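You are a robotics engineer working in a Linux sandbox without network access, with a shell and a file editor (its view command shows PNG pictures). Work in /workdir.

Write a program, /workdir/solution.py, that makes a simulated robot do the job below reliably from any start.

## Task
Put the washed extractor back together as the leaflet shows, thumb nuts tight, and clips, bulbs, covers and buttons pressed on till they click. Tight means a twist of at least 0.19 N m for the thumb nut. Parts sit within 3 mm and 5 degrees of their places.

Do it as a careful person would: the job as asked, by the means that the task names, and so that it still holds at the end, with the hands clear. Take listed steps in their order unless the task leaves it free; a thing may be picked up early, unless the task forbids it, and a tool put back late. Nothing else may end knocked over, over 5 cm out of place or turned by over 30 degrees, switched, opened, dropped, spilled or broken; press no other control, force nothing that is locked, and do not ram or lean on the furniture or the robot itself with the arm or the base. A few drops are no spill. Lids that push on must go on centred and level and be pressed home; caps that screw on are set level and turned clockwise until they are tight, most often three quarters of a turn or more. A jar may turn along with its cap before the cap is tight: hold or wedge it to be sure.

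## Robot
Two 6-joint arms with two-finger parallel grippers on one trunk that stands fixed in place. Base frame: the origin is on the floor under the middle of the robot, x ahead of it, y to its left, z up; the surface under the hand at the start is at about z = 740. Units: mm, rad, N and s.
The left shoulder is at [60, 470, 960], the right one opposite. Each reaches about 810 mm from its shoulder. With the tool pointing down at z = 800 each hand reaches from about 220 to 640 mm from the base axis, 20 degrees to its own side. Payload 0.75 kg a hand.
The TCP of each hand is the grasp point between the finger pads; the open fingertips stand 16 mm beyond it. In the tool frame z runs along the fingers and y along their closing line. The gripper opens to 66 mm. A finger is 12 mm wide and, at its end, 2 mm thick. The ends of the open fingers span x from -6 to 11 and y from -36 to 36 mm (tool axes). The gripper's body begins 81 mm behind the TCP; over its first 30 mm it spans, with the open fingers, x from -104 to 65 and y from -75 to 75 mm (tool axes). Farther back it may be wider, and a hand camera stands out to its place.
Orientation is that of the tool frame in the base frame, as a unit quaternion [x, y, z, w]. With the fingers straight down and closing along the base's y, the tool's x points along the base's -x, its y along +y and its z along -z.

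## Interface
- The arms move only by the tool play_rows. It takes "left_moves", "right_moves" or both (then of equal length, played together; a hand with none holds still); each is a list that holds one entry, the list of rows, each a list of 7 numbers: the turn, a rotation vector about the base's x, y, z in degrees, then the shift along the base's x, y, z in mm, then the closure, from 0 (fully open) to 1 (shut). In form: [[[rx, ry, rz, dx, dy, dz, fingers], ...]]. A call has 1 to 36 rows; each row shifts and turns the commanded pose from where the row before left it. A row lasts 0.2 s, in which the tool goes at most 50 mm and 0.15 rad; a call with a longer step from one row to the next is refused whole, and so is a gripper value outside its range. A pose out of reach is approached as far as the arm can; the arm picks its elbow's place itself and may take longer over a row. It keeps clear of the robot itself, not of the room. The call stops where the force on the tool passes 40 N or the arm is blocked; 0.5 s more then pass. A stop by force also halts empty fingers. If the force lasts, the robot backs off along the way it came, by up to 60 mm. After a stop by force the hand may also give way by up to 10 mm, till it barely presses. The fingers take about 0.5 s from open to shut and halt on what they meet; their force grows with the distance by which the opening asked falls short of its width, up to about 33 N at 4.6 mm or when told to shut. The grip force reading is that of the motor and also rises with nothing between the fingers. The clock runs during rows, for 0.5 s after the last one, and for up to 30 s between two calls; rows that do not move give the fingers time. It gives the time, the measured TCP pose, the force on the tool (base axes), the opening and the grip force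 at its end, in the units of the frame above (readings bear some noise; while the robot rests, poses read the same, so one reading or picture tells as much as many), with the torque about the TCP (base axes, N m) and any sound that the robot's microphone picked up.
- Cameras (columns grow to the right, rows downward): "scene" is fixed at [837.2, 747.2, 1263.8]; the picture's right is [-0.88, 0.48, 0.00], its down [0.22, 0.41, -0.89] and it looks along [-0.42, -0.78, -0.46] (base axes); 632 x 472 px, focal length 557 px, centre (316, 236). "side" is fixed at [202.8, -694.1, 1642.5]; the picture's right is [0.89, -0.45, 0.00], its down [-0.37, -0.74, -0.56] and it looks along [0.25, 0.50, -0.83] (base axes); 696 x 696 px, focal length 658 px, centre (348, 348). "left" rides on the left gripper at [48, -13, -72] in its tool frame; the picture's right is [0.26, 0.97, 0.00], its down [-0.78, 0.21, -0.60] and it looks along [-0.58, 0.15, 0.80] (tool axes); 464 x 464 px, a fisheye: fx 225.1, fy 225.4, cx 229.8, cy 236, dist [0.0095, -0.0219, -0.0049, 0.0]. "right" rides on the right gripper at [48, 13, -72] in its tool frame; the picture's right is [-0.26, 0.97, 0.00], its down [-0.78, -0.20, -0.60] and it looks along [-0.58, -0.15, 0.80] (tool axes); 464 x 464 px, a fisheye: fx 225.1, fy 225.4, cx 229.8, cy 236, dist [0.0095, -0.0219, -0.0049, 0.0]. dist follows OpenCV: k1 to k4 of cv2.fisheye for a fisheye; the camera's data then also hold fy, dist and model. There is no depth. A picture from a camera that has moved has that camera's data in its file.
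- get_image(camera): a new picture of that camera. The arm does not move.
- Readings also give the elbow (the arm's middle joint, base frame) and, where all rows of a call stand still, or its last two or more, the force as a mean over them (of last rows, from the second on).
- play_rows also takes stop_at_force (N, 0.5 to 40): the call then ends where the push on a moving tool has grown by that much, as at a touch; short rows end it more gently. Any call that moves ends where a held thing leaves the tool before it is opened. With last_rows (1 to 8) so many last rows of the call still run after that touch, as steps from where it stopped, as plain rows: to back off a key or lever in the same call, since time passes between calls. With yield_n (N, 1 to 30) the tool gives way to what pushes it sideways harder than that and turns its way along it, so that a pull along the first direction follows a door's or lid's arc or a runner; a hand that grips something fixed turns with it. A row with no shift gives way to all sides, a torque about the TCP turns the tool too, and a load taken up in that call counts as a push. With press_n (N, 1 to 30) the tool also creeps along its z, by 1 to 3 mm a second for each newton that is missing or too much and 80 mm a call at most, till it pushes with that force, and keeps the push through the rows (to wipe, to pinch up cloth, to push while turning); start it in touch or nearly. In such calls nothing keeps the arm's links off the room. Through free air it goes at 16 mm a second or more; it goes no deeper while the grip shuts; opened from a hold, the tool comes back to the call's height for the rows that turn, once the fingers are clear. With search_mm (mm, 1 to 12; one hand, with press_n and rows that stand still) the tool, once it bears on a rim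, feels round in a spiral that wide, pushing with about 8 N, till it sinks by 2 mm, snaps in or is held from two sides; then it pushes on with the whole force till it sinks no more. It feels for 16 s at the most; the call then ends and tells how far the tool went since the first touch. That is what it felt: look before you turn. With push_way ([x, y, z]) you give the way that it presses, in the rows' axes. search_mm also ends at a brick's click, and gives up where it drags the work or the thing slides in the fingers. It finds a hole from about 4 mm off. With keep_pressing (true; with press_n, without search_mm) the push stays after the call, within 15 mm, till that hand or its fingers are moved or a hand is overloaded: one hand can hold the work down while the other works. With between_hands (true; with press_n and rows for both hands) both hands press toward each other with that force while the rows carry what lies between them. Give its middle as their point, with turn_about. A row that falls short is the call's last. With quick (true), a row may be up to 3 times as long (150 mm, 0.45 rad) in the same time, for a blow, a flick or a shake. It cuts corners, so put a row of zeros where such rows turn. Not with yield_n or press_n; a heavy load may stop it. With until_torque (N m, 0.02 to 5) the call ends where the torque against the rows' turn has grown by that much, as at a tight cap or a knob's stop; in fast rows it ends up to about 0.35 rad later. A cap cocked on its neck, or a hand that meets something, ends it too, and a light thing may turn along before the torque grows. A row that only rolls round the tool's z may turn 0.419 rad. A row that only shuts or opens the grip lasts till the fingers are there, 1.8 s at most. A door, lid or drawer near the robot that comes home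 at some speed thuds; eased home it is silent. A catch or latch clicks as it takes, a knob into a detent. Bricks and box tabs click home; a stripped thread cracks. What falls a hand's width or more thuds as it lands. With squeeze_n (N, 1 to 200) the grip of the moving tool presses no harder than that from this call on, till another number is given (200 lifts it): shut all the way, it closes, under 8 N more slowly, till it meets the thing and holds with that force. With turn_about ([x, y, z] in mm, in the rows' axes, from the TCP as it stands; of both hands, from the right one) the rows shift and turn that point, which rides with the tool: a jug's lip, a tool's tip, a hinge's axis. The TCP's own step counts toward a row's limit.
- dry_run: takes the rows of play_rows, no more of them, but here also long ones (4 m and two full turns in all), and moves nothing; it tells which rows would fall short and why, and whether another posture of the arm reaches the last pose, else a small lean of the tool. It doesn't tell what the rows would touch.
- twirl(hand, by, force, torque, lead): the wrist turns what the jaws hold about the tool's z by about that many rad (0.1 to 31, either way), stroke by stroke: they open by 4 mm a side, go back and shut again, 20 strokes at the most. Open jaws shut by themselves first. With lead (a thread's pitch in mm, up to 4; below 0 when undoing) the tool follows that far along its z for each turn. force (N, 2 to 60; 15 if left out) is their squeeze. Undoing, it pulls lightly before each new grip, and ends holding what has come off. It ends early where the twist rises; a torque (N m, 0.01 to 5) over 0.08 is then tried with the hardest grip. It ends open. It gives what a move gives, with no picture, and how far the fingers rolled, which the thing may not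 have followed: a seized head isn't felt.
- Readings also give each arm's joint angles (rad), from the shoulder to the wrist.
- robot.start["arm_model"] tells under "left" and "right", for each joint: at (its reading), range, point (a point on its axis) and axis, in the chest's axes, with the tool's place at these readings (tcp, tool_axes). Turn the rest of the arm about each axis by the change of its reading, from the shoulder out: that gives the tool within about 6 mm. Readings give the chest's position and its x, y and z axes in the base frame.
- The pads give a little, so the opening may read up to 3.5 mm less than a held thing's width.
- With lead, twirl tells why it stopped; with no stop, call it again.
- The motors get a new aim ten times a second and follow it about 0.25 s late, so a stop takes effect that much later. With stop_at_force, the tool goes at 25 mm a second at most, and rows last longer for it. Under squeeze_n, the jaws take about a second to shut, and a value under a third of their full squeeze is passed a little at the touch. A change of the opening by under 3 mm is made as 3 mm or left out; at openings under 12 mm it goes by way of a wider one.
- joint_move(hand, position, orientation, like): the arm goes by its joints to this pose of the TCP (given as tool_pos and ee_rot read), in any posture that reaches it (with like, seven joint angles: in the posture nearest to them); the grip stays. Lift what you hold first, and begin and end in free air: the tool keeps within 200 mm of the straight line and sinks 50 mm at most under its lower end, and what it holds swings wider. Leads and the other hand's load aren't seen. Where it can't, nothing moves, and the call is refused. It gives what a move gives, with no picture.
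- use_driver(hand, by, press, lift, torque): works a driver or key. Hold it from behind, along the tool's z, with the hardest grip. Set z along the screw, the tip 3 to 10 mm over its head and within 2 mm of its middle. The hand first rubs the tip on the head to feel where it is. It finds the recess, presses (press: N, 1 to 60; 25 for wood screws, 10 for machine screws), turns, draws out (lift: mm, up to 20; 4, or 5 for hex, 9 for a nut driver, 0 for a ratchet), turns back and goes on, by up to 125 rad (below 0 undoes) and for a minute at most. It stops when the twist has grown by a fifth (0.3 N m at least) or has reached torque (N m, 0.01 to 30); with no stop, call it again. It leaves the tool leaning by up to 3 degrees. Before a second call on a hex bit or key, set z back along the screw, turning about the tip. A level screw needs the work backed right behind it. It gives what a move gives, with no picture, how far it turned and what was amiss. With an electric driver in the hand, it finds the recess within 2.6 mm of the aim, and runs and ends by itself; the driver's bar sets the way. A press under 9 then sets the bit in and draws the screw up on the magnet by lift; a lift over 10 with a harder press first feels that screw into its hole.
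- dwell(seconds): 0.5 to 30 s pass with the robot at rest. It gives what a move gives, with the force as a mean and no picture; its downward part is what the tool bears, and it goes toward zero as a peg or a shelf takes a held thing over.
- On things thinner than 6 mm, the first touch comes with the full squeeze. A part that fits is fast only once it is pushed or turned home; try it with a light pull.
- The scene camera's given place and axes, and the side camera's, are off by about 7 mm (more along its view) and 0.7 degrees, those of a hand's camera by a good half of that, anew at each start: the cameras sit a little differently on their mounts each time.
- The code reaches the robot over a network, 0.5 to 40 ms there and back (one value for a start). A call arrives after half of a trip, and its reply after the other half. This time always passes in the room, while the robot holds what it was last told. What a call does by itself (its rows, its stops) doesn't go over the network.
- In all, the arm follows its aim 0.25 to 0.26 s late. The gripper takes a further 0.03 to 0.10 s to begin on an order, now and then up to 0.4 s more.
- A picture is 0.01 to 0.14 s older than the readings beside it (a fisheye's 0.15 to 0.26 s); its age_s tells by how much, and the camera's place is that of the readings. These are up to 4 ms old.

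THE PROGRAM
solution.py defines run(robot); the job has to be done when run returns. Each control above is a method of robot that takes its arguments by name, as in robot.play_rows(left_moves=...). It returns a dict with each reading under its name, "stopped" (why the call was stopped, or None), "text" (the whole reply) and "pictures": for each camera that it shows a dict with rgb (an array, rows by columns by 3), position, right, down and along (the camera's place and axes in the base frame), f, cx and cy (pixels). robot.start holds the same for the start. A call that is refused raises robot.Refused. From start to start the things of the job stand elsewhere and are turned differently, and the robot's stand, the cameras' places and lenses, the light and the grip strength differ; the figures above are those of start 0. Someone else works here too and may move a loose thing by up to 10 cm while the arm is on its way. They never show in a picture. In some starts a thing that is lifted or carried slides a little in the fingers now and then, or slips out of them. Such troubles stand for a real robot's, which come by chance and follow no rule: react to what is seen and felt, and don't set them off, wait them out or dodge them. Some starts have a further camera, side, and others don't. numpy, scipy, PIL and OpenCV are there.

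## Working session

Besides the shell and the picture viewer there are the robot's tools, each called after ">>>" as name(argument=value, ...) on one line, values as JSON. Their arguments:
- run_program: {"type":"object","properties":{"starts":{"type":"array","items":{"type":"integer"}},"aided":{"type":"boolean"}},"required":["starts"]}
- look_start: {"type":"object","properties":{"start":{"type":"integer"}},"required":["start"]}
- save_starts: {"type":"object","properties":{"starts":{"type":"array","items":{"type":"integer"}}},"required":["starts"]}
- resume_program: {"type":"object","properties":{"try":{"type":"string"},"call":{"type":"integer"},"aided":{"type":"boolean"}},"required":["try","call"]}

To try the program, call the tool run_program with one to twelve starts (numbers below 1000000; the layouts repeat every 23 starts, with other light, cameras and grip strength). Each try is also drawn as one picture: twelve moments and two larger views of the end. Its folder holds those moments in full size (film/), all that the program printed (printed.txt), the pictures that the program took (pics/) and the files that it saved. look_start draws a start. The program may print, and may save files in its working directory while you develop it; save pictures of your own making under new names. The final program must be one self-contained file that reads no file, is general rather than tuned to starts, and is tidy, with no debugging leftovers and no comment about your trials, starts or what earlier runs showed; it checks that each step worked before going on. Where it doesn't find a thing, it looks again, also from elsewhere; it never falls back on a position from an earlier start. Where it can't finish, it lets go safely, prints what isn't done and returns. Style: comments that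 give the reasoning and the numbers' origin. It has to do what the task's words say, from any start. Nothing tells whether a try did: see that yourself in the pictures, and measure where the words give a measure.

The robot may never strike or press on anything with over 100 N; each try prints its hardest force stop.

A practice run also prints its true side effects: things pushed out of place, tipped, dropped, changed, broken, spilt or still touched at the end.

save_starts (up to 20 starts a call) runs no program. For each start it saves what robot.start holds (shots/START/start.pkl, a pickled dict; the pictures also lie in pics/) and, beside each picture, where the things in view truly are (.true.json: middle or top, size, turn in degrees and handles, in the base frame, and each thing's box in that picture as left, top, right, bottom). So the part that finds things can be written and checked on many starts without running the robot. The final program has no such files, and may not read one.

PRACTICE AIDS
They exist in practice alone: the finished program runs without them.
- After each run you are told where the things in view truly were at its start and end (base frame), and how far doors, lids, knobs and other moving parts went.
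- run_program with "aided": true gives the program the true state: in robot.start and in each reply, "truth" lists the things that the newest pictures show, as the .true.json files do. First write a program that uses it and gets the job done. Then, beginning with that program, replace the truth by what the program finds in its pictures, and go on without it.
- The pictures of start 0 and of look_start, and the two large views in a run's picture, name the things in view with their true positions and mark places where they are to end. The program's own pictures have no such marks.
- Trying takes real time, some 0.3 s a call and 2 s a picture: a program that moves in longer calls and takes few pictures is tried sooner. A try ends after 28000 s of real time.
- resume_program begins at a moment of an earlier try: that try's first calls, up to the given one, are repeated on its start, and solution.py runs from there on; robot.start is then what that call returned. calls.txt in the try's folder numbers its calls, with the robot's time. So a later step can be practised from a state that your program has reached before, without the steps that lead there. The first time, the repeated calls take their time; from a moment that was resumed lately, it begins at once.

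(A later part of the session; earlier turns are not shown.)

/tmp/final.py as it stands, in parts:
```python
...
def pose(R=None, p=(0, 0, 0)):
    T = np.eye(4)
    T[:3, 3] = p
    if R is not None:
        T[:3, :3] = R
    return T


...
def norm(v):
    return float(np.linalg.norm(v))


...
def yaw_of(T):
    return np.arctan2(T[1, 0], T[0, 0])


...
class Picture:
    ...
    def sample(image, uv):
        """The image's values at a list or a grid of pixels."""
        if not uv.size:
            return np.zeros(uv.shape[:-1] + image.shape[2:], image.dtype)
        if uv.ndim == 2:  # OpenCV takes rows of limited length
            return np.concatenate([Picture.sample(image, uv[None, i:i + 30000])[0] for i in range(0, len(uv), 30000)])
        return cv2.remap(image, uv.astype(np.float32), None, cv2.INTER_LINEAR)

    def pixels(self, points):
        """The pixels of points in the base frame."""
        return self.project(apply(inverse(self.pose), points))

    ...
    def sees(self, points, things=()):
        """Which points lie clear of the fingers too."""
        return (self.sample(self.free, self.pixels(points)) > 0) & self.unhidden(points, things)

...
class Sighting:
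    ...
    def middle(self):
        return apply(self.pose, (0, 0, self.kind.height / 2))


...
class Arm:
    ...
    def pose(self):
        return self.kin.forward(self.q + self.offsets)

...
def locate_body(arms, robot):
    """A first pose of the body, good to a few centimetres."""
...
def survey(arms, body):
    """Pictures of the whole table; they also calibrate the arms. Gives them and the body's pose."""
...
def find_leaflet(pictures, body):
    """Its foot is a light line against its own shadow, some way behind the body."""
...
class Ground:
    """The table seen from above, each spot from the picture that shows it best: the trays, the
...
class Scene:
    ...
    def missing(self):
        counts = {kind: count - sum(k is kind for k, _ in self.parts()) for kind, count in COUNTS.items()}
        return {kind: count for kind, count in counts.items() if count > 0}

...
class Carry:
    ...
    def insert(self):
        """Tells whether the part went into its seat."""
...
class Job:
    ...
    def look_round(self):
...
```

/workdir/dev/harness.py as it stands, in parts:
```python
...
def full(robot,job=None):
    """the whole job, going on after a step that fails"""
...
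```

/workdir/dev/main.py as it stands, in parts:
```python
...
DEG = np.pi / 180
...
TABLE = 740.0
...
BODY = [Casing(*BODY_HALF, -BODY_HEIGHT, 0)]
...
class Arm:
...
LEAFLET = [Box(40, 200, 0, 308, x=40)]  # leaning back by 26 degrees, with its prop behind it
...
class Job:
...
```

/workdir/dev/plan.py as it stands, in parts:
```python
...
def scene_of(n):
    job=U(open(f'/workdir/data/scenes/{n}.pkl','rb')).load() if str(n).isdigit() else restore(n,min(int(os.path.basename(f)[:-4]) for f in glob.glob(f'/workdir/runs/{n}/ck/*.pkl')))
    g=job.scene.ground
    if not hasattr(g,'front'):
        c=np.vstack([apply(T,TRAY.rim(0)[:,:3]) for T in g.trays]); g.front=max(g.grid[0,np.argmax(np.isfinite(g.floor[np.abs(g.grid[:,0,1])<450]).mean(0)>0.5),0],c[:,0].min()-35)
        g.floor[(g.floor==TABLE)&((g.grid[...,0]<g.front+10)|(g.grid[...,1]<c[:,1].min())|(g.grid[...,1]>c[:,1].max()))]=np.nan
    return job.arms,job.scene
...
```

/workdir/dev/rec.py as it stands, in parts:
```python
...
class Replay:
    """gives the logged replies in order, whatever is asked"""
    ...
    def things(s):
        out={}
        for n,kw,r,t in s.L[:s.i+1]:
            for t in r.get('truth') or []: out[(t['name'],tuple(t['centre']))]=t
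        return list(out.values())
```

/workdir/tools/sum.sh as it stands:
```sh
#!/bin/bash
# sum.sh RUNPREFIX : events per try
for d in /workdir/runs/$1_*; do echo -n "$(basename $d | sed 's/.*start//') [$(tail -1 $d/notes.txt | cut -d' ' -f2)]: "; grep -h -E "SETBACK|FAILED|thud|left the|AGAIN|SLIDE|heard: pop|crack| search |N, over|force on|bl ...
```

```bash
cd /workdir && cat > dev/replay_survey.py <<'E'
import sys; sys.path.insert(0,'/workdir/dev')
from harness import *
from rec import Replay
main.note=lambda *a,**k:None
ims=[]
for run in sys.argv[2:]:
    robot=Replay(run); job=Job(robot); t=time.time(); job.look_round(); sc=job.scene; g=sc.ground
    T=robot.things(); bad=[]
    for p in sc.loose:
        c=[t for t in T if p.kind.name.split()[-1] in t['name'] and norm(np.array(t['centre'][:2])-p.middle[:2])<8]
        if not c: bad.append((p.kind.name,p.middle[:2].round().tolist(),round(float(p.merit),2)))
    print(run,len(sc.loose),'missing',[k.name for k in sc.missing()],'unmatched',bad,'front',round(g.front),'trays',len(g.trays),'minmerit',round(min(p.merit for p in sc.loose),2),flush=True)
    F=g.floor; im=np.zeros(F.shape+(3,),np.uint8); im[F==TABLE]=(160,160,160); im[F>TABLE]=(160,160,0); ims.append(im)
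cv2.imwrite(f'/workdir/v/{sys.argv[1]}.png',np.hstack(ims)[::-1])
E
(python3 dev/replay_survey.py fa 016_start{46,52,54,55,56,58} > /tmp/a.txt 2>&1 & python3 dev/replay_survey.py fb 016_start{59,60,63,65,66,68} > /tmp/b.txt 2>&1; wait); cat /tmp/a.txt /tmp/b.txt | cut -c1-260; python3 -c "
import cv2,numpy as np
cv2.imwrite('v/m1.png',np.vstack([cv2.imread('v/fa.png'),cv2.imread('v/fb.png')]))"
```

```text
016_start46 19 missing [] unmatched [('grease filter', [578.0, -522.0], 1.0), ('yellow button', [419.0, 162.0], 1.0), ('red button', [289.0, -70.0], 0.97), ('green button', [328.0, -124.0], 0.94), ('lamp cover', [315.0, -275.0], 0.87), ('grease filter', [577.0
016_start52 19 missing [] unmatched [('yellow button', [418.0, 310.0], 0.97), ('red button', [377.0, 300.0], 0.96), ('grease filter', [603.0, -409.0], 0.87), ('lamp cover', [420.0, -252.0], 0.88), ('charcoal filter', [613.0, -295.0], 0.84), ('green button', [3
016_start54 19 missing [] unmatched [('yellow button', [419.0, 259.0], 1.0), ('red button', [551.0, 101.0], 0.94), ('green button', [336.0, 373.0], 0.95), ('lamp cover', [322.0, -282.0], 0.87), ('charcoal filter', [582.0, 350.0], 0.56)] front 260 trays 2 minme
016_start55 19 missing [] unmatched [('red button', [422.0, 151.0], 0.97), ('grease filter', [631.0, -522.0], 0.9), ('green button', [391.0, 13.0], 0.95), ('yellow button', [470.0, 163.0], 0.94), ('charcoal filter', [636.0, -407.0], 0.9), ('thumb nut', [479.0,
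016_start56 19 missing [] unmatched [('green button', [323.0, -132.0], 0.98), ('red button', [367.0, 48.0], 0.98), ('lamp cover', [330.0, -199.0], 0.98), ('yellow button', [485.0, 303.0], 0.76), ('charcoal filter', [625.0, -329.0], 0.67), ('lamp cover', [540.0
016_start58 19 missing [] unmatched [('yellow button', [457.0, 307.0], 1.0), ('red button', [507.0, 524.0], 1.0), ('charcoal filter', [627.0, -254.0], 0.98), ('lamp cover', [397.0, -475.0], 0.89), ('grease cup', [498.0, 412.0], 0.46), ('green button', [665.0, 
016_start59 19 missing [] unmatched [('yellow button', [483.0, 348.0], 1.0), ('red button', [331.0, 188.0], 0.97), ('charcoal filter', [628.0, 453.0], 0.92), ('green button', [355.0, 107.0], 0.94), ('charcoal filter', [632.0, -206.0], 0.86), ('lamp cover', [50
016_start60 19 missing [] unmatched [('red button', [284.0, 134.0], 0.97), ('yellow button', [429.0, 263.0], 0.98), ('guard', [405.0, -485.0], 0.84), ('green button', [317.0, 396.0], 0.9), ('lamp cover', [347.0, -349.0], 0.96), ('charcoal filter', [583.0, -368
016_start63 19 missing [] unmatched [('charcoal filter', [629.0, -405.0], 0.98), ('red button', [487.0, 362.0], 0.99), ('green button', [315.0, 175.0], 0.96), ('lamp cover', [365.0, -239.0], 0.94), ('yellow button', [530.0, 236.0], 0.87), ('grease cup', [648.0
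016_start65 19 missing [] unmatched [('yellow button', [485.0, 187.0], 0.96), ('red button', [408.0, 384.0], 0.93), ('lamp cover', [278.0, -299.0], 0.9), ('grease filter', [579.0, 125.0], 0.79), ('green button', [635.0, -50.0], 0.63), ('charcoal filter', [577.
016_start66 19 missing [] unmatched [('green button', [340.0, -94.0], 0.98), ('lamp cover', [387.0, -283.0], 0.89), ('red button', [432.0, 356.0], 0.77), ('yellow button', [461.0, 261.0], 0.72)] front 304 trays 2 minmerit 0.64
016_start68 19 missing [] unmatched [('red button', [489.0, 112.0], 1.0), ('green button', [389.0, -30.0], 0.92), ('lamp cover', [377.0, -244.0], 0.92), ('yellow button', [557.0, 199.0], 0.9)] front 356 trays 2 minmerit 0.69
```

View /workdir/v/m1.png

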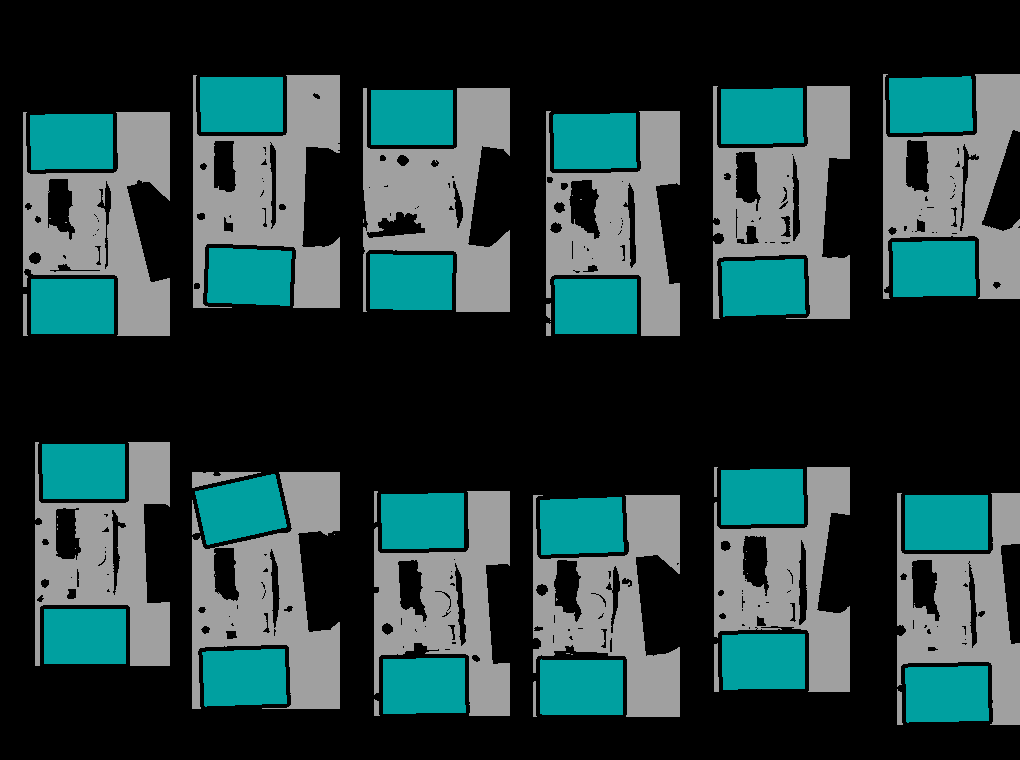

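```bash
cd /workdir && cat > /tmp/t60.py <<'E'
import sys; sys.path.insert(0,'/workdir/dev')
from harness import *
from plan import scene_of
for n in ('14','016_start60'):
    arms,sc=scene_of(n); print(n,[(T[:2,3].round().tolist(),round(yaw_of(T)/DEG,1)) for T in sc.ground.trays])
from rec import Replay
main.note=lambda *a,**k:None
robot=Replay('016_start60'); arms=[Arm(robot,h) for h in('left','right')]
b=locate_body(arms,robot); pics,body=survey(arms,b)
leaf=find_leaflet(pics,body); things=[(BODY,body),(LEAFLET,leaf)]
g=Ground(pics,things,[]); print([(T[:2,3].round().tolist(),round(yaw_of(T)/DEG,1)) for T in g.trays])
P=g.grid.reshape(-1,3); blur=np.full(len(P),np.inf); col=np.zeros((len(P),3),np.float32)
for p in pics:
    d=p.pose[:3,3]-P; own=(d*d).sum(1)/d[:,2]; b=np.flatnonzero(own<blur); b=b[p.sees(P[b],things)]; blur[b],col[b]=own[b],p.sample(p.raw,p.pixels(P[b]))/p.cast
col=col.reshape(g.grid.shape); red,green,blue=cv2.split(cv2.blur(col,(2,2))+1); teal=(green>1.11*red)&(np.abs(blue/green-1.03)<.1)&(green>60)
im=np.hstack([col[...,::-1].clip(0,255).astype(np.uint8),np.dstack([teal*255]*3).astype(np.uint8)])[::-1]
cv2.imwrite('/workdir/v/m1.png',cv2.resize(im,None,fx=2,fy=2,interpolation=0))
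E
python3 /tmp/t60.py
```

```text
14 [([462.0, 241.0], np.float64(12.8)), ([478.0, -433.0], np.float64(2.0))]
016_start60 [([462.0, 241.0], np.float64(12.6)), ([476.0, -432.0], np.float64(2.1))]
[([462.0, 241.0], np.float64(12.6)), ([476.0, -432.0], np.float64(2.1))]
```

View /workdir/v/m1.png

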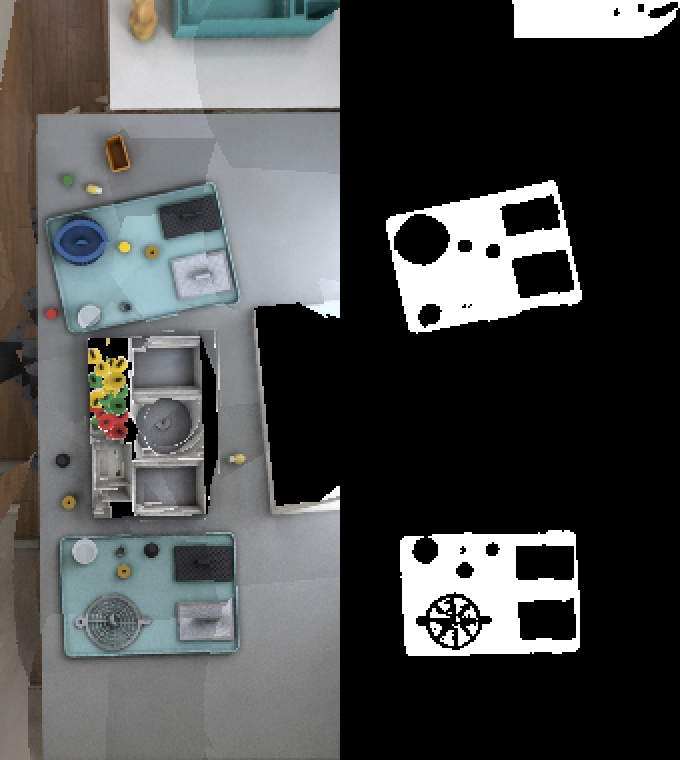

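>>> run_program(starts=[70,71,72,73,74,76,80,84,85,87,90,91], aided=true)

```text
start 70: the program ran to its end; ended at 2222 s after 1610 calls; force stops 0; side effects: none; picture: runs/017_start70/film.png
truly, at the start (base frame, mm): countertop extractor middle [459.0, 13.0, 773.0], turned -92.0 degrees; fan impeller middle [352.0, 400.0, 758.0], turned -90.0 degrees; fan guard middle [427.0, -401.0, 754.0], turned -92.0 degrees; charcoal filter middle [570.0, 400.0, 755.0], turned -90.0 degrees; grease filter middle [570.0, 285.0, 755.0], turned -90.0 degrees; charcoal filter middle [613.0, -295.0, 755.0], turned -92.0 degrees; grease filter middle [610.0, -410.0, 755.0], turned -92.0 degrees; grease cup middle [462.0, 410.0, 760.0], turned -90.0 degrees; thumb nut middle [470.0, 310.0, 751.0], turned -90.0 degrees; thumb nut middle [519.0, -295.0, 751.0], turned 46.0 degrees; thumb nut middle [298.0, -274.0, 747.0], turned -90.0 degrees; filter clip middle [470.0, 252.0, 753.0], turned -90.0 degrees; plug-in bulb middle [630.0, 176.0, 748.0], turned -142.0 degrees; lamp cover middle [401.0, 529.0, 757.0], turned 113.0 degrees; filter clip middle [297.0, -79.0, 749.0], turned -24.0 degrees; plug-in bulb middle [300.0, 115.0, 748.0], turned -45.0 degrees
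truly, at the end (base frame, mm): countertop extractor middle [457.0, 16.0, 773.0], turned -91.0 degrees; fan impeller middle [489.0, 16.0, 770.0], turned 164.0 degrees; fan guard middle [489.0, 17.0, 802.0], turned 89.0 degrees; charcoal filter middle [491.0, 137.0, 771.0], turned -91.0 degrees; grease filter middle [492.0, 135.0, 796.0], turned -91.0 degrees; charcoal filter middle [488.0, -104.0, 771.0], turned -91.0 degrees; grease filter middle [487.0, -105.0, 796.0], turned -92.0 degrees; grease cup middle [373.0, -45.0, 790.0], turned -91.0 degrees; thumb nut middle [489.0, 16.0, 781.0], turned -147.0 degrees; thumb nut middle [424.0, 17.0, 803.0], turned 34.0 degrees; thumb nut middle [554.0, 14.0, 803.0], turned 121.0 degrees; filter clip middle [427.0, 137.0, 802.0], turned -106.0 degrees; plug-in bulb middle [377.0, 166.0, 807.0], turned -56.0 degrees; lamp cover middle [377.0, 166.0, 810.0], turned 56.0 degrees; filter clip middle [422.0, -103.0, 802.0], turned 14.0 degrees; plug-in bulb middle [372.0, -130.0, 807.0], turned 13.0 degrees
END []

start 71: the program ran to its end; ended at 2295 s after 1681 calls; force stops 0; side effects: none; picture: runs/017_start71/film.png
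truly, at the start (base frame, mm): countertop extractor middle [518.0, -52.0, 773.0], turned -91.0 degrees; fan impeller middle [402.0, 350.0, 758.0], turned -90.0 degrees; fan guard middle [437.0, -422.0, 754.0], turned -90.0 degrees; charcoal filter middle [620.0, 350.0, 755.0], turned -90.0 degrees; grease filter middle [620.0, 235.0, 755.0], turned -90.0 degrees; charcoal filter middle [620.0, -310.0, 755.0], turned -90.0 degrees; grease filter middle [620.0, -425.0, 755.0], turned -90.0 degrees; grease cup middle [553.0, 444.0, 756.0], turned 39.0 degrees; thumb nut middle [474.0, 247.0, 751.0], turned 27.0 degrees; thumb nut middle [478.0, -321.0, 751.0], turned 103.0 degrees; thumb nut middle [320.0, -165.0, 747.0], turned 65.0 degrees; filter clip middle [349.0, 60.0, 749.0], turned 111.0 degrees; plug-in bulb middle [494.0, 193.0, 752.0], turned -155.0 degrees; lamp cover middle [387.0, 202.0, 761.0], turned -90.0 degrees; filter clip middle [503.0, -571.0, 749.0], turned 155.0 degrees; plug-in bulb middle [321.0, -22.0, 748.0], turned 12.0 degrees
truly, at the end (base frame, mm): countertop extractor middle [509.0, -55.0, 773.0], turned -91.0 degrees; fan impeller middle [541.0, -56.0, 770.0], turned 18.0 degrees; fan guard middle [540.0, -57.0, 802.0], turned 89.0 degrees; charcoal filter middle [545.0, 63.0, 771.0], turned -91.0 degrees; grease filter middle [544.0, 64.0, 796.0], turned -91.0 degrees; charcoal filter middle [539.0, -176.0, 771.0], turned -91.0 degrees; grease filter middle [538.0, -177.0, 796.0], turned -91.0 degrees; grease cup middle [425.0, -116.0, 790.0], turned 89.0 degrees; thumb nut middle [606.0, -58.0, 803.0], turned -32.0 degrees; thumb nut middle [541.0, -56.0, 781.0], turned 48.0 degrees; thumb nut middle [476.0, -55.0, 803.0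], turned 35.0 degrees; filter clip middle [479.0, 65.0, 802.0], turned 123.0 degrees; plug-in bulb middle [430.0, 95.0, 807.0], turned -69.0 degrees; lamp cover middle [430.0, 95.0, 810.0], turned -77.0 degrees; filter clip middle [473.0, -174.0, 802.0], turned -148.0 degrees; plug-in bulb middle [422.0, -201.0, 807.0], turned 43.0 degrees
END []

start 72: the program ran to its end; ended at 1953 s after 1314 calls; force stops 0; side effects: none; picture: runs/017_start72/film.png
truly, at the start (base frame, mm): countertop extractor middle [465.0, -79.0, 773.0], turned -90.0 degrees; fan impeller middle [352.0, 300.0, 758.0], turned -90.0 degrees; fan guard middle [387.0, -457.0, 754.0], turned -90.0 degrees; charcoal filter middle [570.0, 300.0, 755.0], turned -90.0 degrees; grease filter middle [570.0, 185.0, 755.0], turned -90.0 degrees; charcoal filter middle [569.0, -344.0, 755.0], turned -90.0 degrees; grease filter middle [570.0, -459.0, 755.0], turned -90.0 degrees; grease cup middle [462.0, 310.0, 760.0], turned -90.0 degrees; thumb nut middle [470.0, 210.0, 751.0], turned -90.0 degrees; thumb nut middle [470.0, -369.0, 751.0], turned -90.0 degrees; thumb nut middle [314.0, -375.0, 751.0], turned -90.0 degrees; filter clip middle [470.0, 152.0, 753.0], turned -90.0 degrees; plug-in bulb middle [680.0, 366.0, 748.0], turned 22.0 degrees; lamp cover middle [474.0, 404.0, 757.0], turned 99.0 degrees; filter clip middle [294.0, -182.0, 749.0], turned 146.0 degrees; plug-in bulb middle [263.0, -395.0, 748.0], turned 96.0 degrees
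truly, at the end (base frame, mm): countertop extractor middle [467.0, -79.0, 773.0], turned -89.0 degrees; fan impeller middle [499.0, -79.0, 770.0], turned -125.0 degrees; fan guard middle [498.0, -79.0, 802.0], turned -89.0 degrees; charcoal filter middle [497.0, 41.0, 771.0], turned -89.0 degrees; grease filter middle [498.0, 40.0, 796.0], turned -89.0 degrees; charcoal filter middle [502.0, -200.0, 771.0], turned -89.0 degrees; grease filter middle [502.0, -199.0, 796.0], turned -89.0 degrees; grease cup middle [385.0, -145.0, 790.0], turned -89.0 degrees; thumb nut middle [564.0, -78.0, 803.0], turned -173.0 degrees; thumb nut middle [499.0, -79.0, 781.0], turned -81.0 degrees; thumb nut middle [434.0, -80.0, 803.0], turned -128.0 degrees; filter clip middle [431.0, 40.0, 802.0], turned -104.0 degrees; plug-in bulb middle [381.0, 67.0, 807.0], turned -59.0 degrees; lamp cover middle [381.0, 67.0, 810.0], turned 56.0 degrees; filter clip middle [436.0, -200.0, 802.0], turned 133.0 degrees; plug-in bulb middle [387.0, -229.0, 807.0], turned 0.0 degrees
END []

start 73: the program ran to its end; ended at 2452 s after 1702 calls; force stops 0; side effects: none; picture: runs/017_start73/film.png
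truly, at the start (base frame, mm): countertop extractor middle [462.0, 10.0, 773.0], turned -90.0 degrees; fan impeller middle [352.0, 400.0, 758.0], turned -90.0 degrees; fan guard middle [380.0, -366.0, 754.0], turned -92.0 degrees; charcoal filter middle [557.0, 382.0, 755.0], turned 92.0 degrees; grease filter middle [570.0, 285.0, 755.0], turned -90.0 degrees; charcoal filter middle [567.0, -260.0, 755.0], turned -92.0 degrees; grease filter middle [563.0, -375.0, 755.0], turned -92.0 degrees; grease cup middle [704.0, 429.0, 756.0], turned 22.0 degrees; thumb nut middle [469.0, 340.0, 751.0], turned 159.0 degrees; thumb nut middle [466.0, -282.0, 751.0], turned -92.0 degrees; thumb nut middle [269.0, -152.0, 747.0], turned -17.0 degrees; filter clip middle [470.0, 252.0, 753.0], turned -90.0 degrees; plug-in bulb middle [296.0, -29.0, 748.0], turned -160.0 degrees; lamp cover middle [337.0, 252.0, 761.0], turned -90.0 degrees; filter clip middle [294.0, -85.0, 749.0], turned -91.0 degrees; plug-in bulb middle [610.0, 36.0, 748.0], turned 161.0 degrees
truly, at the end (base frame, mm): countertop extractor middle [459.0, 17.0, 773.0], turned -88.0 degrees; fan impeller middle [491.0, 19.0, 770.0], turned 54.0 degrees; fan guard middle [488.0, 16.0, 802.0], turned 105.0 degrees; charcoal filter middle [485.0, 138.0, 771.0], turned 92.0 degrees; grease filter middle [485.0, 137.0, 796.0], turned -88.0 degrees; charcoal filter middle [493.0, -102.0, 771.0], turned -88.0 degrees; grease filter middle [493.0, -100.0, 796.0], turned -88.0 degrees; grease cup middle [797.0, 456.0, 756.0], turned 22.0 degrees; thumb nut middle [491.0, 18.0, 781.0], turned 151.0 degrees; thumb nut middle [426.0, 16.0, 803.0], turned -107.0 degrees; thumb nut middle [556.0, 20.0, 803.0],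 turned -7.0 degrees; filter clip middle [422.0, 136.0, 802.0], turned -103.0 degrees; plug-in bulb middle [381.0, -134.0, 807.0], turned 15.0 degrees; lamp cover middle [371.0, 162.0, 810.0], turned -73.0 degrees; filter clip middle [430.0, -104.0, 802.0], turned -104.0 degrees; plug-in bulb middle [371.0, 162.0, 807.0], turned -55.0 degrees
END ['no grease cup is in sight and in reach']

start 74: the program ran to its end; ended at 2386 s after 1643 calls; force stops 0; side effects: none; picture: runs/017_start74/film.png
truly, at the start (base frame, mm): countertop extractor middle [462.0, -90.0, 773.0], turned -90.0 degrees; fan impeller middle [360.0, 294.0, 758.0], turned -91.0 degrees; fan guard middle [432.0, -505.0, 754.0], turned -97.0 degrees; charcoal filter middle [578.0, 290.0, 755.0], turned -91.0 degrees; grease filter middle [575.0, 175.0, 755.0], turned -91.0 degrees; charcoal filter middle [597.0, -401.0, 755.0], turned -110.0 degrees; grease filter middle [613.0, -530.0, 755.0], turned -97.0 degrees; grease cup middle [382.0, 421.0, 756.0], turned 174.0 degrees; thumb nut middle [476.0, 202.0, 751.0], turned -91.0 degrees; thumb nut middle [498.0, -425.0, 751.0], turned -28.0 degrees; thumb nut middle [393.0, -390.0, 751.0], turned -170.0 degrees; filter clip middle [302.0, -19.0, 749.0], turned 92.0 degrees; plug-in bulb middle [303.0, -85.0, 748.0], turned 60.0 degrees; lamp cover middle [458.0, 137.0, 761.0], turned -152.0 degrees; filter clip middle [636.0, -178.0, 749.0], turned -89.0 degrees; plug-in bulb middle [309.0, -191.0, 748.0], turned 15.0 degrees
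truly, at the end (base frame, mm): countertop extractor middle [452.0, -97.0, 773.0], turned -91.0 degrees; fan impeller middle [484.0, -98.0, 770.0], turned -138.0 degrees; fan guard middle [484.0, -98.0, 802.0], turned -91.0 degrees; charcoal filter middle [487.0, 22.0, 771.0], turned 89.0 degrees; grease filter middle [487.0, 23.0, 796.0], turned -91.0 degrees; charcoal filter middle [483.0, -216.0, 771.0], turned -91.0 degrees; grease filter middle [483.0, -216.0, 796.0], turned -91.0 degrees; grease cup middle [367.0, -157.0, 790.0], turned -91.0 degrees; thumb nut middle [549.0, -99.0, 803.0], turned -166.0 degrees; thumb nut middle [484.0, -97.0, 781.0], turned -10.0 degrees; thumb nut middle [419.0, -96.0, 803.0], turned 145.0 degrees; filter clip middle [417.0, -216.0, 802.0], turned 61.0 degrees; plug-in bulb middle [372.0, 53.0, 807.0], turned 80.0 degrees; lamp cover middle [372.0, 53.0, 810.0], turned -123.0 degrees; filter clip middle [422.0, 24.0, 802.0], turned -60.0 degrees; plug-in bulb middle [366.0, -243.0, 807.0], turned 36.0 degrees
END []

start 76: the program ran to its end; ended at 2121 s after 1456 calls; force stops 0; side effects: none; picture: runs/017_start76/film.png
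truly, at the start (base frame, mm): countertop extractor middle [506.0, -195.0, 773.0], turned -90.0 degrees; fan impeller middle [352.0, 200.0, 758.0], turned -90.0 degrees; fan guard middle [371.0, -557.0, 754.0], turned -2.0 degrees; charcoal filter middle [570.0, 200.0, 755.0], turned -90.0 degrees; grease filter middle [570.0, 85.0, 755.0], turned -90.0 degrees; charcoal filter middle [570.0, -460.0, 755.0], turned -90.0 degrees; grease filter middle [570.0, -575.0, 755.0], turned -90.0 degrees; grease cup middle [523.0, 323.0, 756.0], turned 35.0 degrees; thumb nut middle [462.0, 137.0, 751.0], turned 105.0 degrees; thumb nut middle [470.0, -485.0, 751.0], turned -90.0 degrees; thumb nut middle [322.0, -430.0, 751.0], turned -80.0 degrees; filter clip middle [309.0, -80.0, 749.0], turned -163.0 degrees; plug-in bulb middle [724.0, 275.0, 748.0], turned -10.0 degrees; lamp cover middle [378.0, 53.0, 761.0], turned 155.0 degrees; filter clip middle [296.0, -250.0, 749.0], turned -1.0 degrees; plug-in bulb middle [564.0, -672.0, 748.0], turned 88.0 degrees
truly, at the end (base frame, mm): countertop extractor middle [505.0, -198.0, 773.0], turned -90.0 degrees; fan impeller middle [536.0, -198.0, 770.0], turned -135.0 degrees; fan guard middle [537.0, -197.0, 802.0], turned 90.0 degrees; charcoal filter middle [538.0, -79.0, 771.0], turned 90.0 degrees; grease filter middle [539.0, -77.0, 796.0], turned -90.0 degrees; charcoal filter middle [537.0, -318.0, 771.0], turned -91.0 degrees; grease filter middle [536.0, -318.0, 796.0], turned -91.0 degrees; grease cup middle [422.0, -260.0, 790.0], turned -90.0 degrees; thumb nut middle [602.0, -198.0, 803.0], turned 5.0 degrees; thumb nut middle [537.0, -198.0, 781.0], turned -87.0 degrees; thumb nut middle [472.0, -197.0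, 803.0], turned 147.0 degrees; filter clip middle [472.0, -77.0, 802.0], turned -178.0 degrees; plug-in bulb middle [423.0, -49.0, 807.0], turned 50.0 degrees; lamp cover middle [423.0, -49.0, 810.0], turned 123.0 degrees; filter clip middle [471.0, -317.0, 802.0], turned -32.0 degrees; plug-in bulb middle [421.0, -345.0, 807.0], turned -19.0 degrees
END []

start 80: the program ran to its end; ended at 2126 s after 1527 calls; force stops 0; side effects: none; picture: runs/017_start80/film.png
truly, at the start (base frame, mm): countertop extractor middle [472.0, 65.0, 773.0], turned -87.0 degrees; fan impeller middle [364.0, 447.0, 758.0], turned 101.0 degrees; fan guard middle [402.0, -327.0, 754.0], turned -89.0 degrees; charcoal filter middle [570.0, 450.0, 755.0], turned -90.0 degrees; grease filter middle [570.0, 335.0, 755.0], turned -90.0 degrees; charcoal filter middle [583.0, -212.0, 755.0], turned -89.0 degrees; grease filter middle [585.0, -327.0, 755.0], turned -89.0 degrees; grease cup middle [478.0, 603.0, 756.0], turned 57.0 degrees; thumb nut middle [470.0, 360.0, 751.0], turned -90.0 degrees; thumb nut middle [458.0, -228.0, 751.0], turned -99.0 degrees; thumb nut middle [267.0, -207.0, 747.0], turned -61.0 degrees; filter clip middle [304.0, 221.0, 749.0], turned -166.0 degrees; plug-in bulb middle [490.0, 455.0, 752.0], turned 137.0 degrees; lamp cover middle [320.0, 345.0, 761.0], turned 27.0 degrees; filter clip middle [305.0, -56.0, 749.0], turned -58.0 degrees; plug-in bulb middle [298.0, 113.0, 748.0], turned 112.0 degrees
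truly, at the end (base frame, mm): countertop extractor middle [472.0, 67.0, 773.0], turned -87.0 degrees; fan impeller middle [505.0, 69.0, 770.0], turned 134.0 degrees; fan guard middle [504.0, 70.0, 802.0], turned -87.0 degrees; charcoal filter middle [497.0, 189.0, 771.0], turned -88.0 degrees; grease filter middle [496.0, 190.0, 796.0], turned -87.0 degrees; charcoal filter middle [511.0, -51.0, 771.0], turned -87.0 degrees; grease filter middle [512.0, -50.0, 796.0], turned -87.0 degrees; grease cup middle [392.0, 2.0, 790.0], turned -87.0 degrees; thumb nut middle [504.0, 69.0, 781.0], turned -157.0 degrees; thumb nut middle [439.0, 66.0, 803.0], turned -140.0 degrees; thumb nut middle [569.0, 73.0, 803.0], turned -56.0 degrees; filter clip middle [433.0, 185.0, 802.0], turned -162.0 degrees; plug-in bulb middle [381.0, 211.0, 807.0], turned -8.0 degrees; lamp cover middle [381.0, 211.0, 810.0], turned 16.0 degrees; filter clip middle [446.0, -54.0, 802.0], turned -66.0 degrees; plug-in bulb middle [397.0, -85.0, 807.0], turned 45.0 degrees
END []

start 84: the program ran to its end; ended at 2409 s after 1777 calls; force stops 2, the hardest at 48 N; side effects: none; picture: runs/017_start84/film.png
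truly, at the start (base frame, mm): countertop extractor middle [462.0, -40.0, 773.0], turned -90.0 degrees; fan impeller middle [375.0, 352.0, 758.0], turned 57.0 degrees; fan guard middle [375.0, -424.0, 754.0], turned -92.0 degrees; charcoal filter middle [570.0, 350.0, 755.0], turned -90.0 degrees; grease filter middle [570.0, 235.0, 755.0], turned -90.0 degrees; charcoal filter middle [562.0, -318.0, 755.0], turned -92.0 degrees; grease filter middle [558.0, -433.0, 755.0], turned -92.0 degrees; grease cup middle [428.0, 480.0, 756.0], turned -173.0 degrees; thumb nut middle [470.0, 260.0, 751.0], turned -90.0 degrees; thumb nut middle [461.0, -340.0, 751.0], turned -92.0 degrees; thumb nut middle [310.0, -186.0, 747.0], turned 99.0 degrees; filter clip middle [299.0, -67.0, 749.0], turned 35.0 degrees; plug-in bulb middle [298.0, 121.0, 748.0], turned -136.0 degrees; lamp cover middle [278.0, 59.0, 757.0], turned -99.0 degrees; filter clip middle [441.0, -272.0, 753.0], turned -130.0 degrees; plug-in bulb middle [612.0, -104.0, 748.0], turned -109.0 degrees
truly, at the end (base frame, mm): countertop extractor middle [457.0, -37.0, 773.0], turned -88.0 degrees; fan impeller middle [489.0, -36.0, 770.0], turned -151.0 degrees; fan guard middle [490.0, -35.0, 802.0], turned 92.0 degrees; charcoal filter middle [484.0, 84.0, 771.0], turned -88.0 degrees; grease filter middle [484.0, 83.0, 796.0], turned -88.0 degrees; charcoal filter middle [491.0, -155.0, 771.0], turned -88.0 degrees; grease filter middle [491.0, -154.0, 796.0], turned -88.0 degrees; grease cup middle [374.0, -99.0, 790.0], turned -88.0 degrees; thumb nut middle [424.0, -38.0, 803.0], turned 171.0 degrees; thumb nut middle [489.0, -36.0, 781.0], turned -84.0 degrees; thumb nut middle [554.0, -34.0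, 803.0], turned 179.0 degrees; filter clip middle [421.0, 82.0, 802.0], turned -68.0 degrees; plug-in bulb middle [370.0, 109.0, 807.0], turned -54.0 degrees; lamp cover middle [370.0, 109.0, 810.0], turned -99.0 degrees; filter clip middle [428.0, -158.0, 802.0], turned -173.0 degrees; plug-in bulb middle [379.0, -187.0, 807.0], turned 12.0 degrees
END []

start 85: the program ran to its end; ended at 2531 s after 1842 calls; force stops 1, the hardest at 40 N; side effects: none; picture: runs/017_start85/film.png
truly, at the start (base frame, mm): countertop extractor middle [512.0, 10.0, 773.0], turned -90.0 degrees; fan impeller middle [402.0, 400.0, 758.0], turned -90.0 degrees; fan guard middle [437.0, -372.0, 754.0], turned -90.0 degrees; charcoal filter middle [535.0, 411.0, 755.0], turned -93.0 degrees; grease filter middle [620.0, 285.0, 755.0], turned -90.0 degrees; charcoal filter middle [642.0, -263.0, 755.0], turned -2.0 degrees; grease filter middle [620.0, -375.0, 755.0], turned -90.0 degrees; grease cup middle [498.0, 542.0, 756.0], turned -48.0 degrees; thumb nut middle [520.0, 310.0, 751.0], turned -90.0 degrees; thumb nut middle [531.0, -264.0, 751.0], turned -147.0 degrees; thumb nut middle [415.0, -277.0, 751.0], turned -96.0 degrees; filter clip middle [428.0, 519.0, 749.0], turned -60.0 degrees; plug-in bulb middle [312.0, 275.0, 748.0], turned 169.0 degrees; lamp cover middle [387.0, 252.0, 761.0], turned -90.0 degrees; filter clip middle [333.0, -148.0, 749.0], turned -8.0 degrees; plug-in bulb middle [391.0, -476.0, 748.0], turned -88.0 degrees
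truly, at the end (base frame, mm): countertop extractor middle [506.0, -3.0, 773.0], turned -96.0 degrees; fan impeller middle [538.0, -6.0, 770.0], turned 77.0 degrees; fan guard middle [538.0, -6.0, 802.0], turned 83.0 degrees; charcoal filter middle [549.0, 113.0, 771.0], turned -96.0 degrees; grease filter middle [548.0, 112.0, 796.0], turned -96.0 degrees; charcoal filter middle [523.0, -124.0, 771.0], turned -96.0 degrees; grease filter middle [524.0, -124.0, 796.0], turned -96.0 degrees; grease cup middle [415.0, -54.0, 790.0], turned -96.0 degrees; thumb nut middle [537.0, -6.0, 781.0], turned -100.0 degrees; thumb nut middle [473.0, 1.0, 803.0], turned -166.0 degrees; thumb nut middle [602.0, -13.0, 803.0], turned 70.0 degrees; filter clip middle [485.0, 120.0, 802.0], turned -126.0 degrees; plug-in bulb middle [439.0, 153.0, 807.0], turned -7.0 degrees; lamp cover middle [439.0, 153.0, 810.0], turned -81.0 degrees; filter clip middle [460.0, -119.0, 802.0], turned -2.0 degrees; plug-in bulb middle [408.0, -141.0, 807.0], turned 50.0 degrees
END ['no green button is in sight and in reach']

start 87: the program ran to its end; ended at 1969 s after 1348 calls; force stops 0; side effects: none; picture: runs/017_start87/film.png
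truly, at the start (base frame, mm): countertop extractor middle [471.0, -96.0, 773.0], turned -93.0 degrees; fan impeller middle [352.0, 300.0, 758.0], turned -90.0 degrees; fan guard middle [399.0, -500.0, 754.0], turned -90.0 degrees; charcoal filter middle [570.0, 300.0, 755.0], turned -90.0 degrees; grease filter middle [570.0, 185.0, 755.0], turned -90.0 degrees; charcoal filter middle [581.0, -387.0, 755.0], turned -90.0 degrees; grease filter middle [582.0, -502.0, 755.0], turned -90.0 degrees; grease cup middle [494.0, 414.0, 756.0], turned -39.0 degrees; thumb nut middle [487.0, 236.0, 751.0], turned -99.0 degrees; thumb nut middle [481.0, -412.0, 751.0], turned -90.0 degrees; thumb nut middle [379.0, -374.0, 751.0], turned -52.0 degrees; filter clip middle [444.0, 157.0, 753.0], turned -105.0 degrees; plug-in bulb middle [308.0, 12.0, 748.0], turned -81.0 degrees; lamp cover middle [327.0, 188.0, 761.0], turned -65.0 degrees; filter clip middle [289.0, -274.0, 749.0], turned 118.0 degrees; plug-in bulb middle [303.0, -176.0, 748.0], turned 113.0 degrees
truly, at the end (base frame, mm): countertop extractor middle [467.0, -99.0, 773.0], turned -93.0 degrees; fan impeller middle [499.0, -101.0, 770.0], turned -132.0 degrees; fan guard middle [498.0, -100.0, 802.0], turned -93.0 degrees; charcoal filter middle [506.0, 20.0, 771.0], turned -93.0 degrees; grease filter middle [506.0, 20.0, 796.0], turned -93.0 degrees; charcoal filter middle [493.0, -219.0, 771.0], turned -93.0 degrees; grease filter middle [493.0, -221.0, 796.0], turned -93.0 degrees; grease cup middle [380.0, -155.0, 790.0], turned -93.0 degrees; thumb nut middle [564.0, -104.0, 803.0], turned 171.0 degrees; thumb nut middle [434.0, -97.0, 803.0], turned -134.0 degrees; thumb nut middle [499.0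, -100.0, 781.0], turned -49.0 degrees; filter clip middle [441.0, 23.0, 802.0], turned -123.0 degrees; plug-in bulb middle [392.0, 54.0, 807.0], turned -148.0 degrees; lamp cover middle [392.0, 54.0, 810.0], turned -66.0 degrees; filter clip middle [428.0, -217.0, 802.0], turned 100.0 degrees; plug-in bulb middle [376.0, -242.0, 807.0], turned 9.0 degrees
END []

start 90: the program ran to its end; ended at 1984 s after 1383 calls; force stops 0; side effects: none; picture: runs/017_start90/film.png
truly, at the start (base frame, mm): countertop extractor middle [476.0, -101.0, 773.0], turned -92.0 degrees; fan impeller middle [342.0, 298.0, 758.0], turned -90.0 degrees; fan guard middle [390.0, -514.0, 754.0], turned -89.0 degrees; charcoal filter middle [560.0, 296.0, 755.0], turned -90.0 degrees; grease filter middle [559.0, 181.0, 755.0], turned -90.0 degrees; charcoal filter middle [572.0, -400.0, 755.0], turned -89.0 degrees; grease filter middle [550.0, -513.0, 755.0], turned -81.0 degrees; grease cup middle [507.0, 428.0, 756.0], turned -2.0 degrees; thumb nut middle [425.0, 211.0, 751.0], turned 124.0 degrees; thumb nut middle [455.0, -420.0, 751.0], turned 66.0 degrees; thumb nut middle [301.0, -278.0, 747.0], turned 69.0 degrees; filter clip middle [425.0, 152.0, 753.0], turned 95.0 degrees; plug-in bulb middle [473.0, 336.0, 752.0], turned 73.0 degrees; lamp cover middle [351.0, 198.0, 761.0], turned 175.0 degrees; filter clip middle [629.0, -215.0, 749.0], turned 69.0 degrees; plug-in bulb middle [316.0, -172.0, 748.0], turned -61.0 degrees
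truly, at the end (base frame, mm): countertop extractor middle [477.0, -102.0, 773.0], turned -92.0 degrees; fan impeller middle [508.0, -103.0, 770.0], turned 89.0 degrees; fan guard middle [509.0, -102.0, 802.0], turned -92.0 degrees; charcoal filter middle [512.0, 18.0, 771.0], turned -92.0 degrees; grease filter middle [513.0, 18.0, 796.0], turned -92.0 degrees; charcoal filter middle [506.0, -222.0, 771.0], turned -92.0 degrees; grease filter middle [504.0, -222.0, 796.0], turned -92.0 degrees; grease cup middle [393.0, -160.0, 790.0], turned -92.0 degrees; thumb nut middle [573.0, -105.0, 803.0], turned 19.0 degrees; thumb nut middle [509.0, -103.0, 781.0], turned 69.0 degrees; thumb nut middle [444.0, -101.0, 803.0], turned -9.0 degrees; filter clip middle [448.0, 19.0, 802.0], turned 94.0 degrees; plug-in bulb middle [399.0, 49.0, 807.0], turned -35.0 degrees; lamp cover middle [399.0, 49.0, 810.0], turned 176.0 degrees; filter clip middle [439.0, -220.0, 802.0], turned -83.0 degrees; plug-in bulb middle [388.0, -247.0, 807.0], turned 28.0 degrees
END []

start 91: the program ran to its end; ended at 2225 s after 1581 calls; force stops 0; side effects: none; picture: runs/017_start91/film.png
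truly, at the start (base frame, mm): countertop extractor middle [545.0, -142.0, 773.0], turned -88.0 degrees; fan impeller middle [446.0, 257.0, 758.0], turned -97.0 degrees; fan guard middle [493.0, -552.0, 754.0], turned -89.0 degrees; charcoal filter middle [670.0, 250.0, 755.0], turned -90.0 degrees; grease filter middle [670.0, 135.0, 755.0], turned -90.0 degrees; charcoal filter middle [673.0, -435.0, 755.0], turned -89.0 degrees; grease filter middle [676.0, -550.0, 755.0], turned -89.0 degrees; grease cup middle [566.0, 280.0, 760.0], turned -22.0 degrees; thumb nut middle [564.0, 130.0, 751.0], turned -136.0 degrees; thumb nut middle [537.0, -442.0, 751.0], turned -23.0 degrees; thumb nut middle [380.0, -475.0, 747.0], turned 127.0 degrees; filter clip middle [660.0, 356.0, 749.0], turned -130.0 degrees; plug-in bulb middle [533.0, 341.0, 748.0], turned -55.0 degrees; lamp cover middle [424.0, 101.0, 761.0], turned -122.0 degrees; filter clip middle [582.0, -402.0, 753.0], turned 0.0 degrees; plug-in bulb middle [704.0, -176.0, 748.0], turned 43.0 degrees
truly, at the end (base frame, mm): countertop extractor middle [538.0, -140.0, 773.0], turned -89.0 degrees; fan impeller middle [571.0, -139.0, 770.0], turned 84.0 degrees; fan guard middle [570.0, -140.0, 802.0], turned -89.0 degrees; charcoal filter middle [567.0, -18.0, 771.0], turned -89.0 degrees; grease filter middle [571.0, -258.0, 796.0], turned -89.0 degrees; charcoal filter middle [571.0, -258.0, 771.0], turned -89.0 degrees; grease filter middle [567.0, -20.0, 796.0], turned -89.0 degrees; grease cup middle [455.0, -202.0, 790.0], turned -89.0 degrees; thumb nut middle [635.0, -138.0, 803.0], turned 112.0 degrees; thumb nut middle [570.0, -140.0, 781.0], turned -2.0 degrees; thumb nut middle [505.0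, -141.0, 803.0], turned 103.0 degrees; filter clip middle [503.0, -21.0, 802.0], turned -174.0 degrees; plug-in bulb middle [453.0, 6.0, 807.0], turned 16.0 degrees; lamp cover middle [453.0, 6.0, 810.0], turned -136.0 degrees; filter clip middle [508.0, -261.0, 802.0], turned -29.0 degrees; plug-in bulb middle [458.0, -290.0, 807.0], turned 1.0 degrees
END []
```

```bash
cd /workdir; bash tools/sum.sh 017; for d in runs/017_*; do echo -n "$(basename $d) "; grep -h TIGHT $d/notes.txt | sed -E 's/.*turned=([0-9.]+) firm=([0-9]) misses=([0-9.]+) z=(.*)/\1,\2,\4/' | tr '\n' ' '; grep -c MISS $d/notes.txt; done; n=$(grep -n "MOVE guard" runs/017_start73/notes.txt | tail -1 | cut -d: -f1); sed -n "$n,$((n+32))p" runs/017_start73/notes.txt | grep -v " body " | cut -c1-170
```

```text
70 [t2222]: ; 1218 clip has moved; 1359 NG bulb
71 [t2295]: ; 1405 bulb isn't where it was; 1408 - search
72 [t1953]: ; 900 grease has moved
73 [t2452]: ; 97 - searchx11; 1351 - SLIDE [-85 0 0]; 1368 > arm was blockedx44; 1486 bulb has moved; 1589 grease cup has moved; 1589 - SLIDE [52 -12 0]; 1618 FAILED no grease cup is in sight and in
74 [t2386]: ; 1063 charcoal doesn't go in; 1066 charcoal has moved; 1079 NG charcoalx3; 1109 charcoal isn't where it was; 1112 - search; 1295 NG bulbx2
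76 [t2121]: 
80 [t2126]: ; 136 thumb nut has moved; 425 > held thing left tool; 425 thumb nut slipped out; 428 - search
84 [t2409]: ; 100 impeller has moved; 148 > held thing left tool; 148 thumb nut slipped out; 151 - search; 1391 > force on tool passed its limit at 48; 1392 > force on tool passed its limit at 46; 1394 NG bulb; 1412 - SLIDE [-38 10 0]; 1499 NG bulb; 1747 - SLIDE [36 -8 -0]
85 [t2532]: ; 97 - searchx14; 189 thumb nut has moved; 883 > force on tool passed its limit at 40; 884 - SLIDE [-114 -15 0]; 1609 green button has moved; 1615 green button isn't where it was; 1618 - search; 1653 l AGAIN tilt=03; 1664 NG green button; 1667 green button isn't where it was; 1670 - searchx28; 1768 FAILED no green button is in sight and; 1797 - SLIDE [113 9 -0]
87 [t1969]: ; 169 thumb nut has moved
90 [t1984]: ; 1036 NG clip; 1186 l AGAIN tilt=00; 1293 NG red button
91 [t2225]: ; 683 NG green button; 723 - SLIDE [-99 13 0]; 1542 - SLIDE [88 -12 -0]
017_start70 7.50,1,-18.44 6.35,3,3.31 7.60,1,3.40 0
017_start71 6.62,3,-18.50 7.60,1,3.07 6.47,3,3.70 1
017_start72 6.47,3,-18.50 6.47,3,3.07 6.38,3,3.43 0
017_start73 7.50,0,-18.40 6.35,3,3.57 6.72,3,3.79 0
017_start74 6.72,3,-18.40 6.85,3,3.71 6.88,3,4.08 0
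017_start76 6.47,3,-18.47 6.35,3,3.00 6.67,3,3.83 0
017_start80 6.47,3,-18.34 6.35,3,3.33 7.50,1,3.35 0
017_start84 7.50,1,-18.50 6.47,3,3.05 7.60,0,3.46 0
017_start85 6.60,3,-18.38 6.67,3,3.35 6.38,3,3.34 0
017_start87 6.35,3,-18.50 6.35,3,3.48 7.50,1,3.77 0
017_start90 6.35,3,-18.50 6.85,3,3.35 6.62,3,3.58 0
017_start91 6.25,3,-18.39 6.47,3,3.00 6.35,3,3.08 0
549 t818 r MOVE guard at=[382.3 -367.6 744.8] tilts=[27.0 27.0] cost=115.61 to=seat
553 t829 r find guard merit=0.80 moved=[-0.5 0.1 -0.3 0.2 -0.0 0.0]
556 t831 r find guard merit=0.73 moved=[-0.1 0.4 -0.5 0.1 0.1 -0.2]
561 t837 r grip  off=[-0.4 -0.5 0.1 -0.3 -0.7 0.1] missed=1.05 width=22.80 want=22
565 t846 r sight guard held=0.49 slid=[1.7 -0.5 -0.2 -0.3 0.6 1.4] w=22.60
571 t852 r sight guard held=0.63 slid=[0.7 0.5 1.0 1.2 0.4 0.2] w=22.60
574 t855 r offered  at=[0.2 0.5 16.4] bias=[0.0 0.0 0.0]
575 t856 r lower  at=[-0.4 0.9 14.4]
576 t858 r lower  at=[-3.1 2.1 11.9]
578 t859 r sight guard held=0.50 slid=[0.1 0.1 -0.2 -0.7 2.2 -0.8] w=22.60
579 t860 r lower  at=[-2.6 -1.9 8.7]
580 t861 r lower  at=[-2.8 -1.4 8.6]
581 t862 r lower  at=[-2.9 -1.1 8.7]
582 t869    > the right: [-1.9, -5.7, -8.4] | stopped in row 5 (right hand): it sank and bears again, or is held from two sides
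582 t869 r searched  at=[2.5 -2.8 -0.1]
584 t870 r sight guard held=0.58 slid=[-0.6 0.2 0.2 -1.6 0.6 -1.2] w=22.60
588 t874 r inspect guard at=[1.3 -1.2 0.4] want=0.00 sup=0.42 n=159 true=[490,12,802] y104 t0
588 t874 == checkpoint thumb nut
588 t874 r MOVE thumb nut at=[468.6 -283.1 743.4] tilts=[15.0 15.0] cost=71.44 to=seat
591 t878 r find thumb nut merit=0.99 moved=[0.1 -0.3 -0.4 -0.0 0.0 -0.0]
594 t881 r find thumb nut merit=0.99 moved=[0.1 0.4 0.2 -0.0 0.1 0.0]
596 t884 r grip  off=[-0.1 0.0 -0.4 0.2 -0.0 0.5] missed=0.80 width=23.80 want=24.60
600 t890 r sight thumb nut held=0.95 slid=[-0.2 -0.3 -0.2 0.3 0.3 -0.2] w=23.80
603 t893 r sight thumb nut held=0.91 slid=[-0.0 0.0 -0.0 0.2 -0.1 -0.1] w=23.80
604 t894 r offered  at=[-0.4 -0.4 17.4] bias=[0.0 0.0 0.0]
605 t895 r lower  at=[0.6 0.4 11.8]
```

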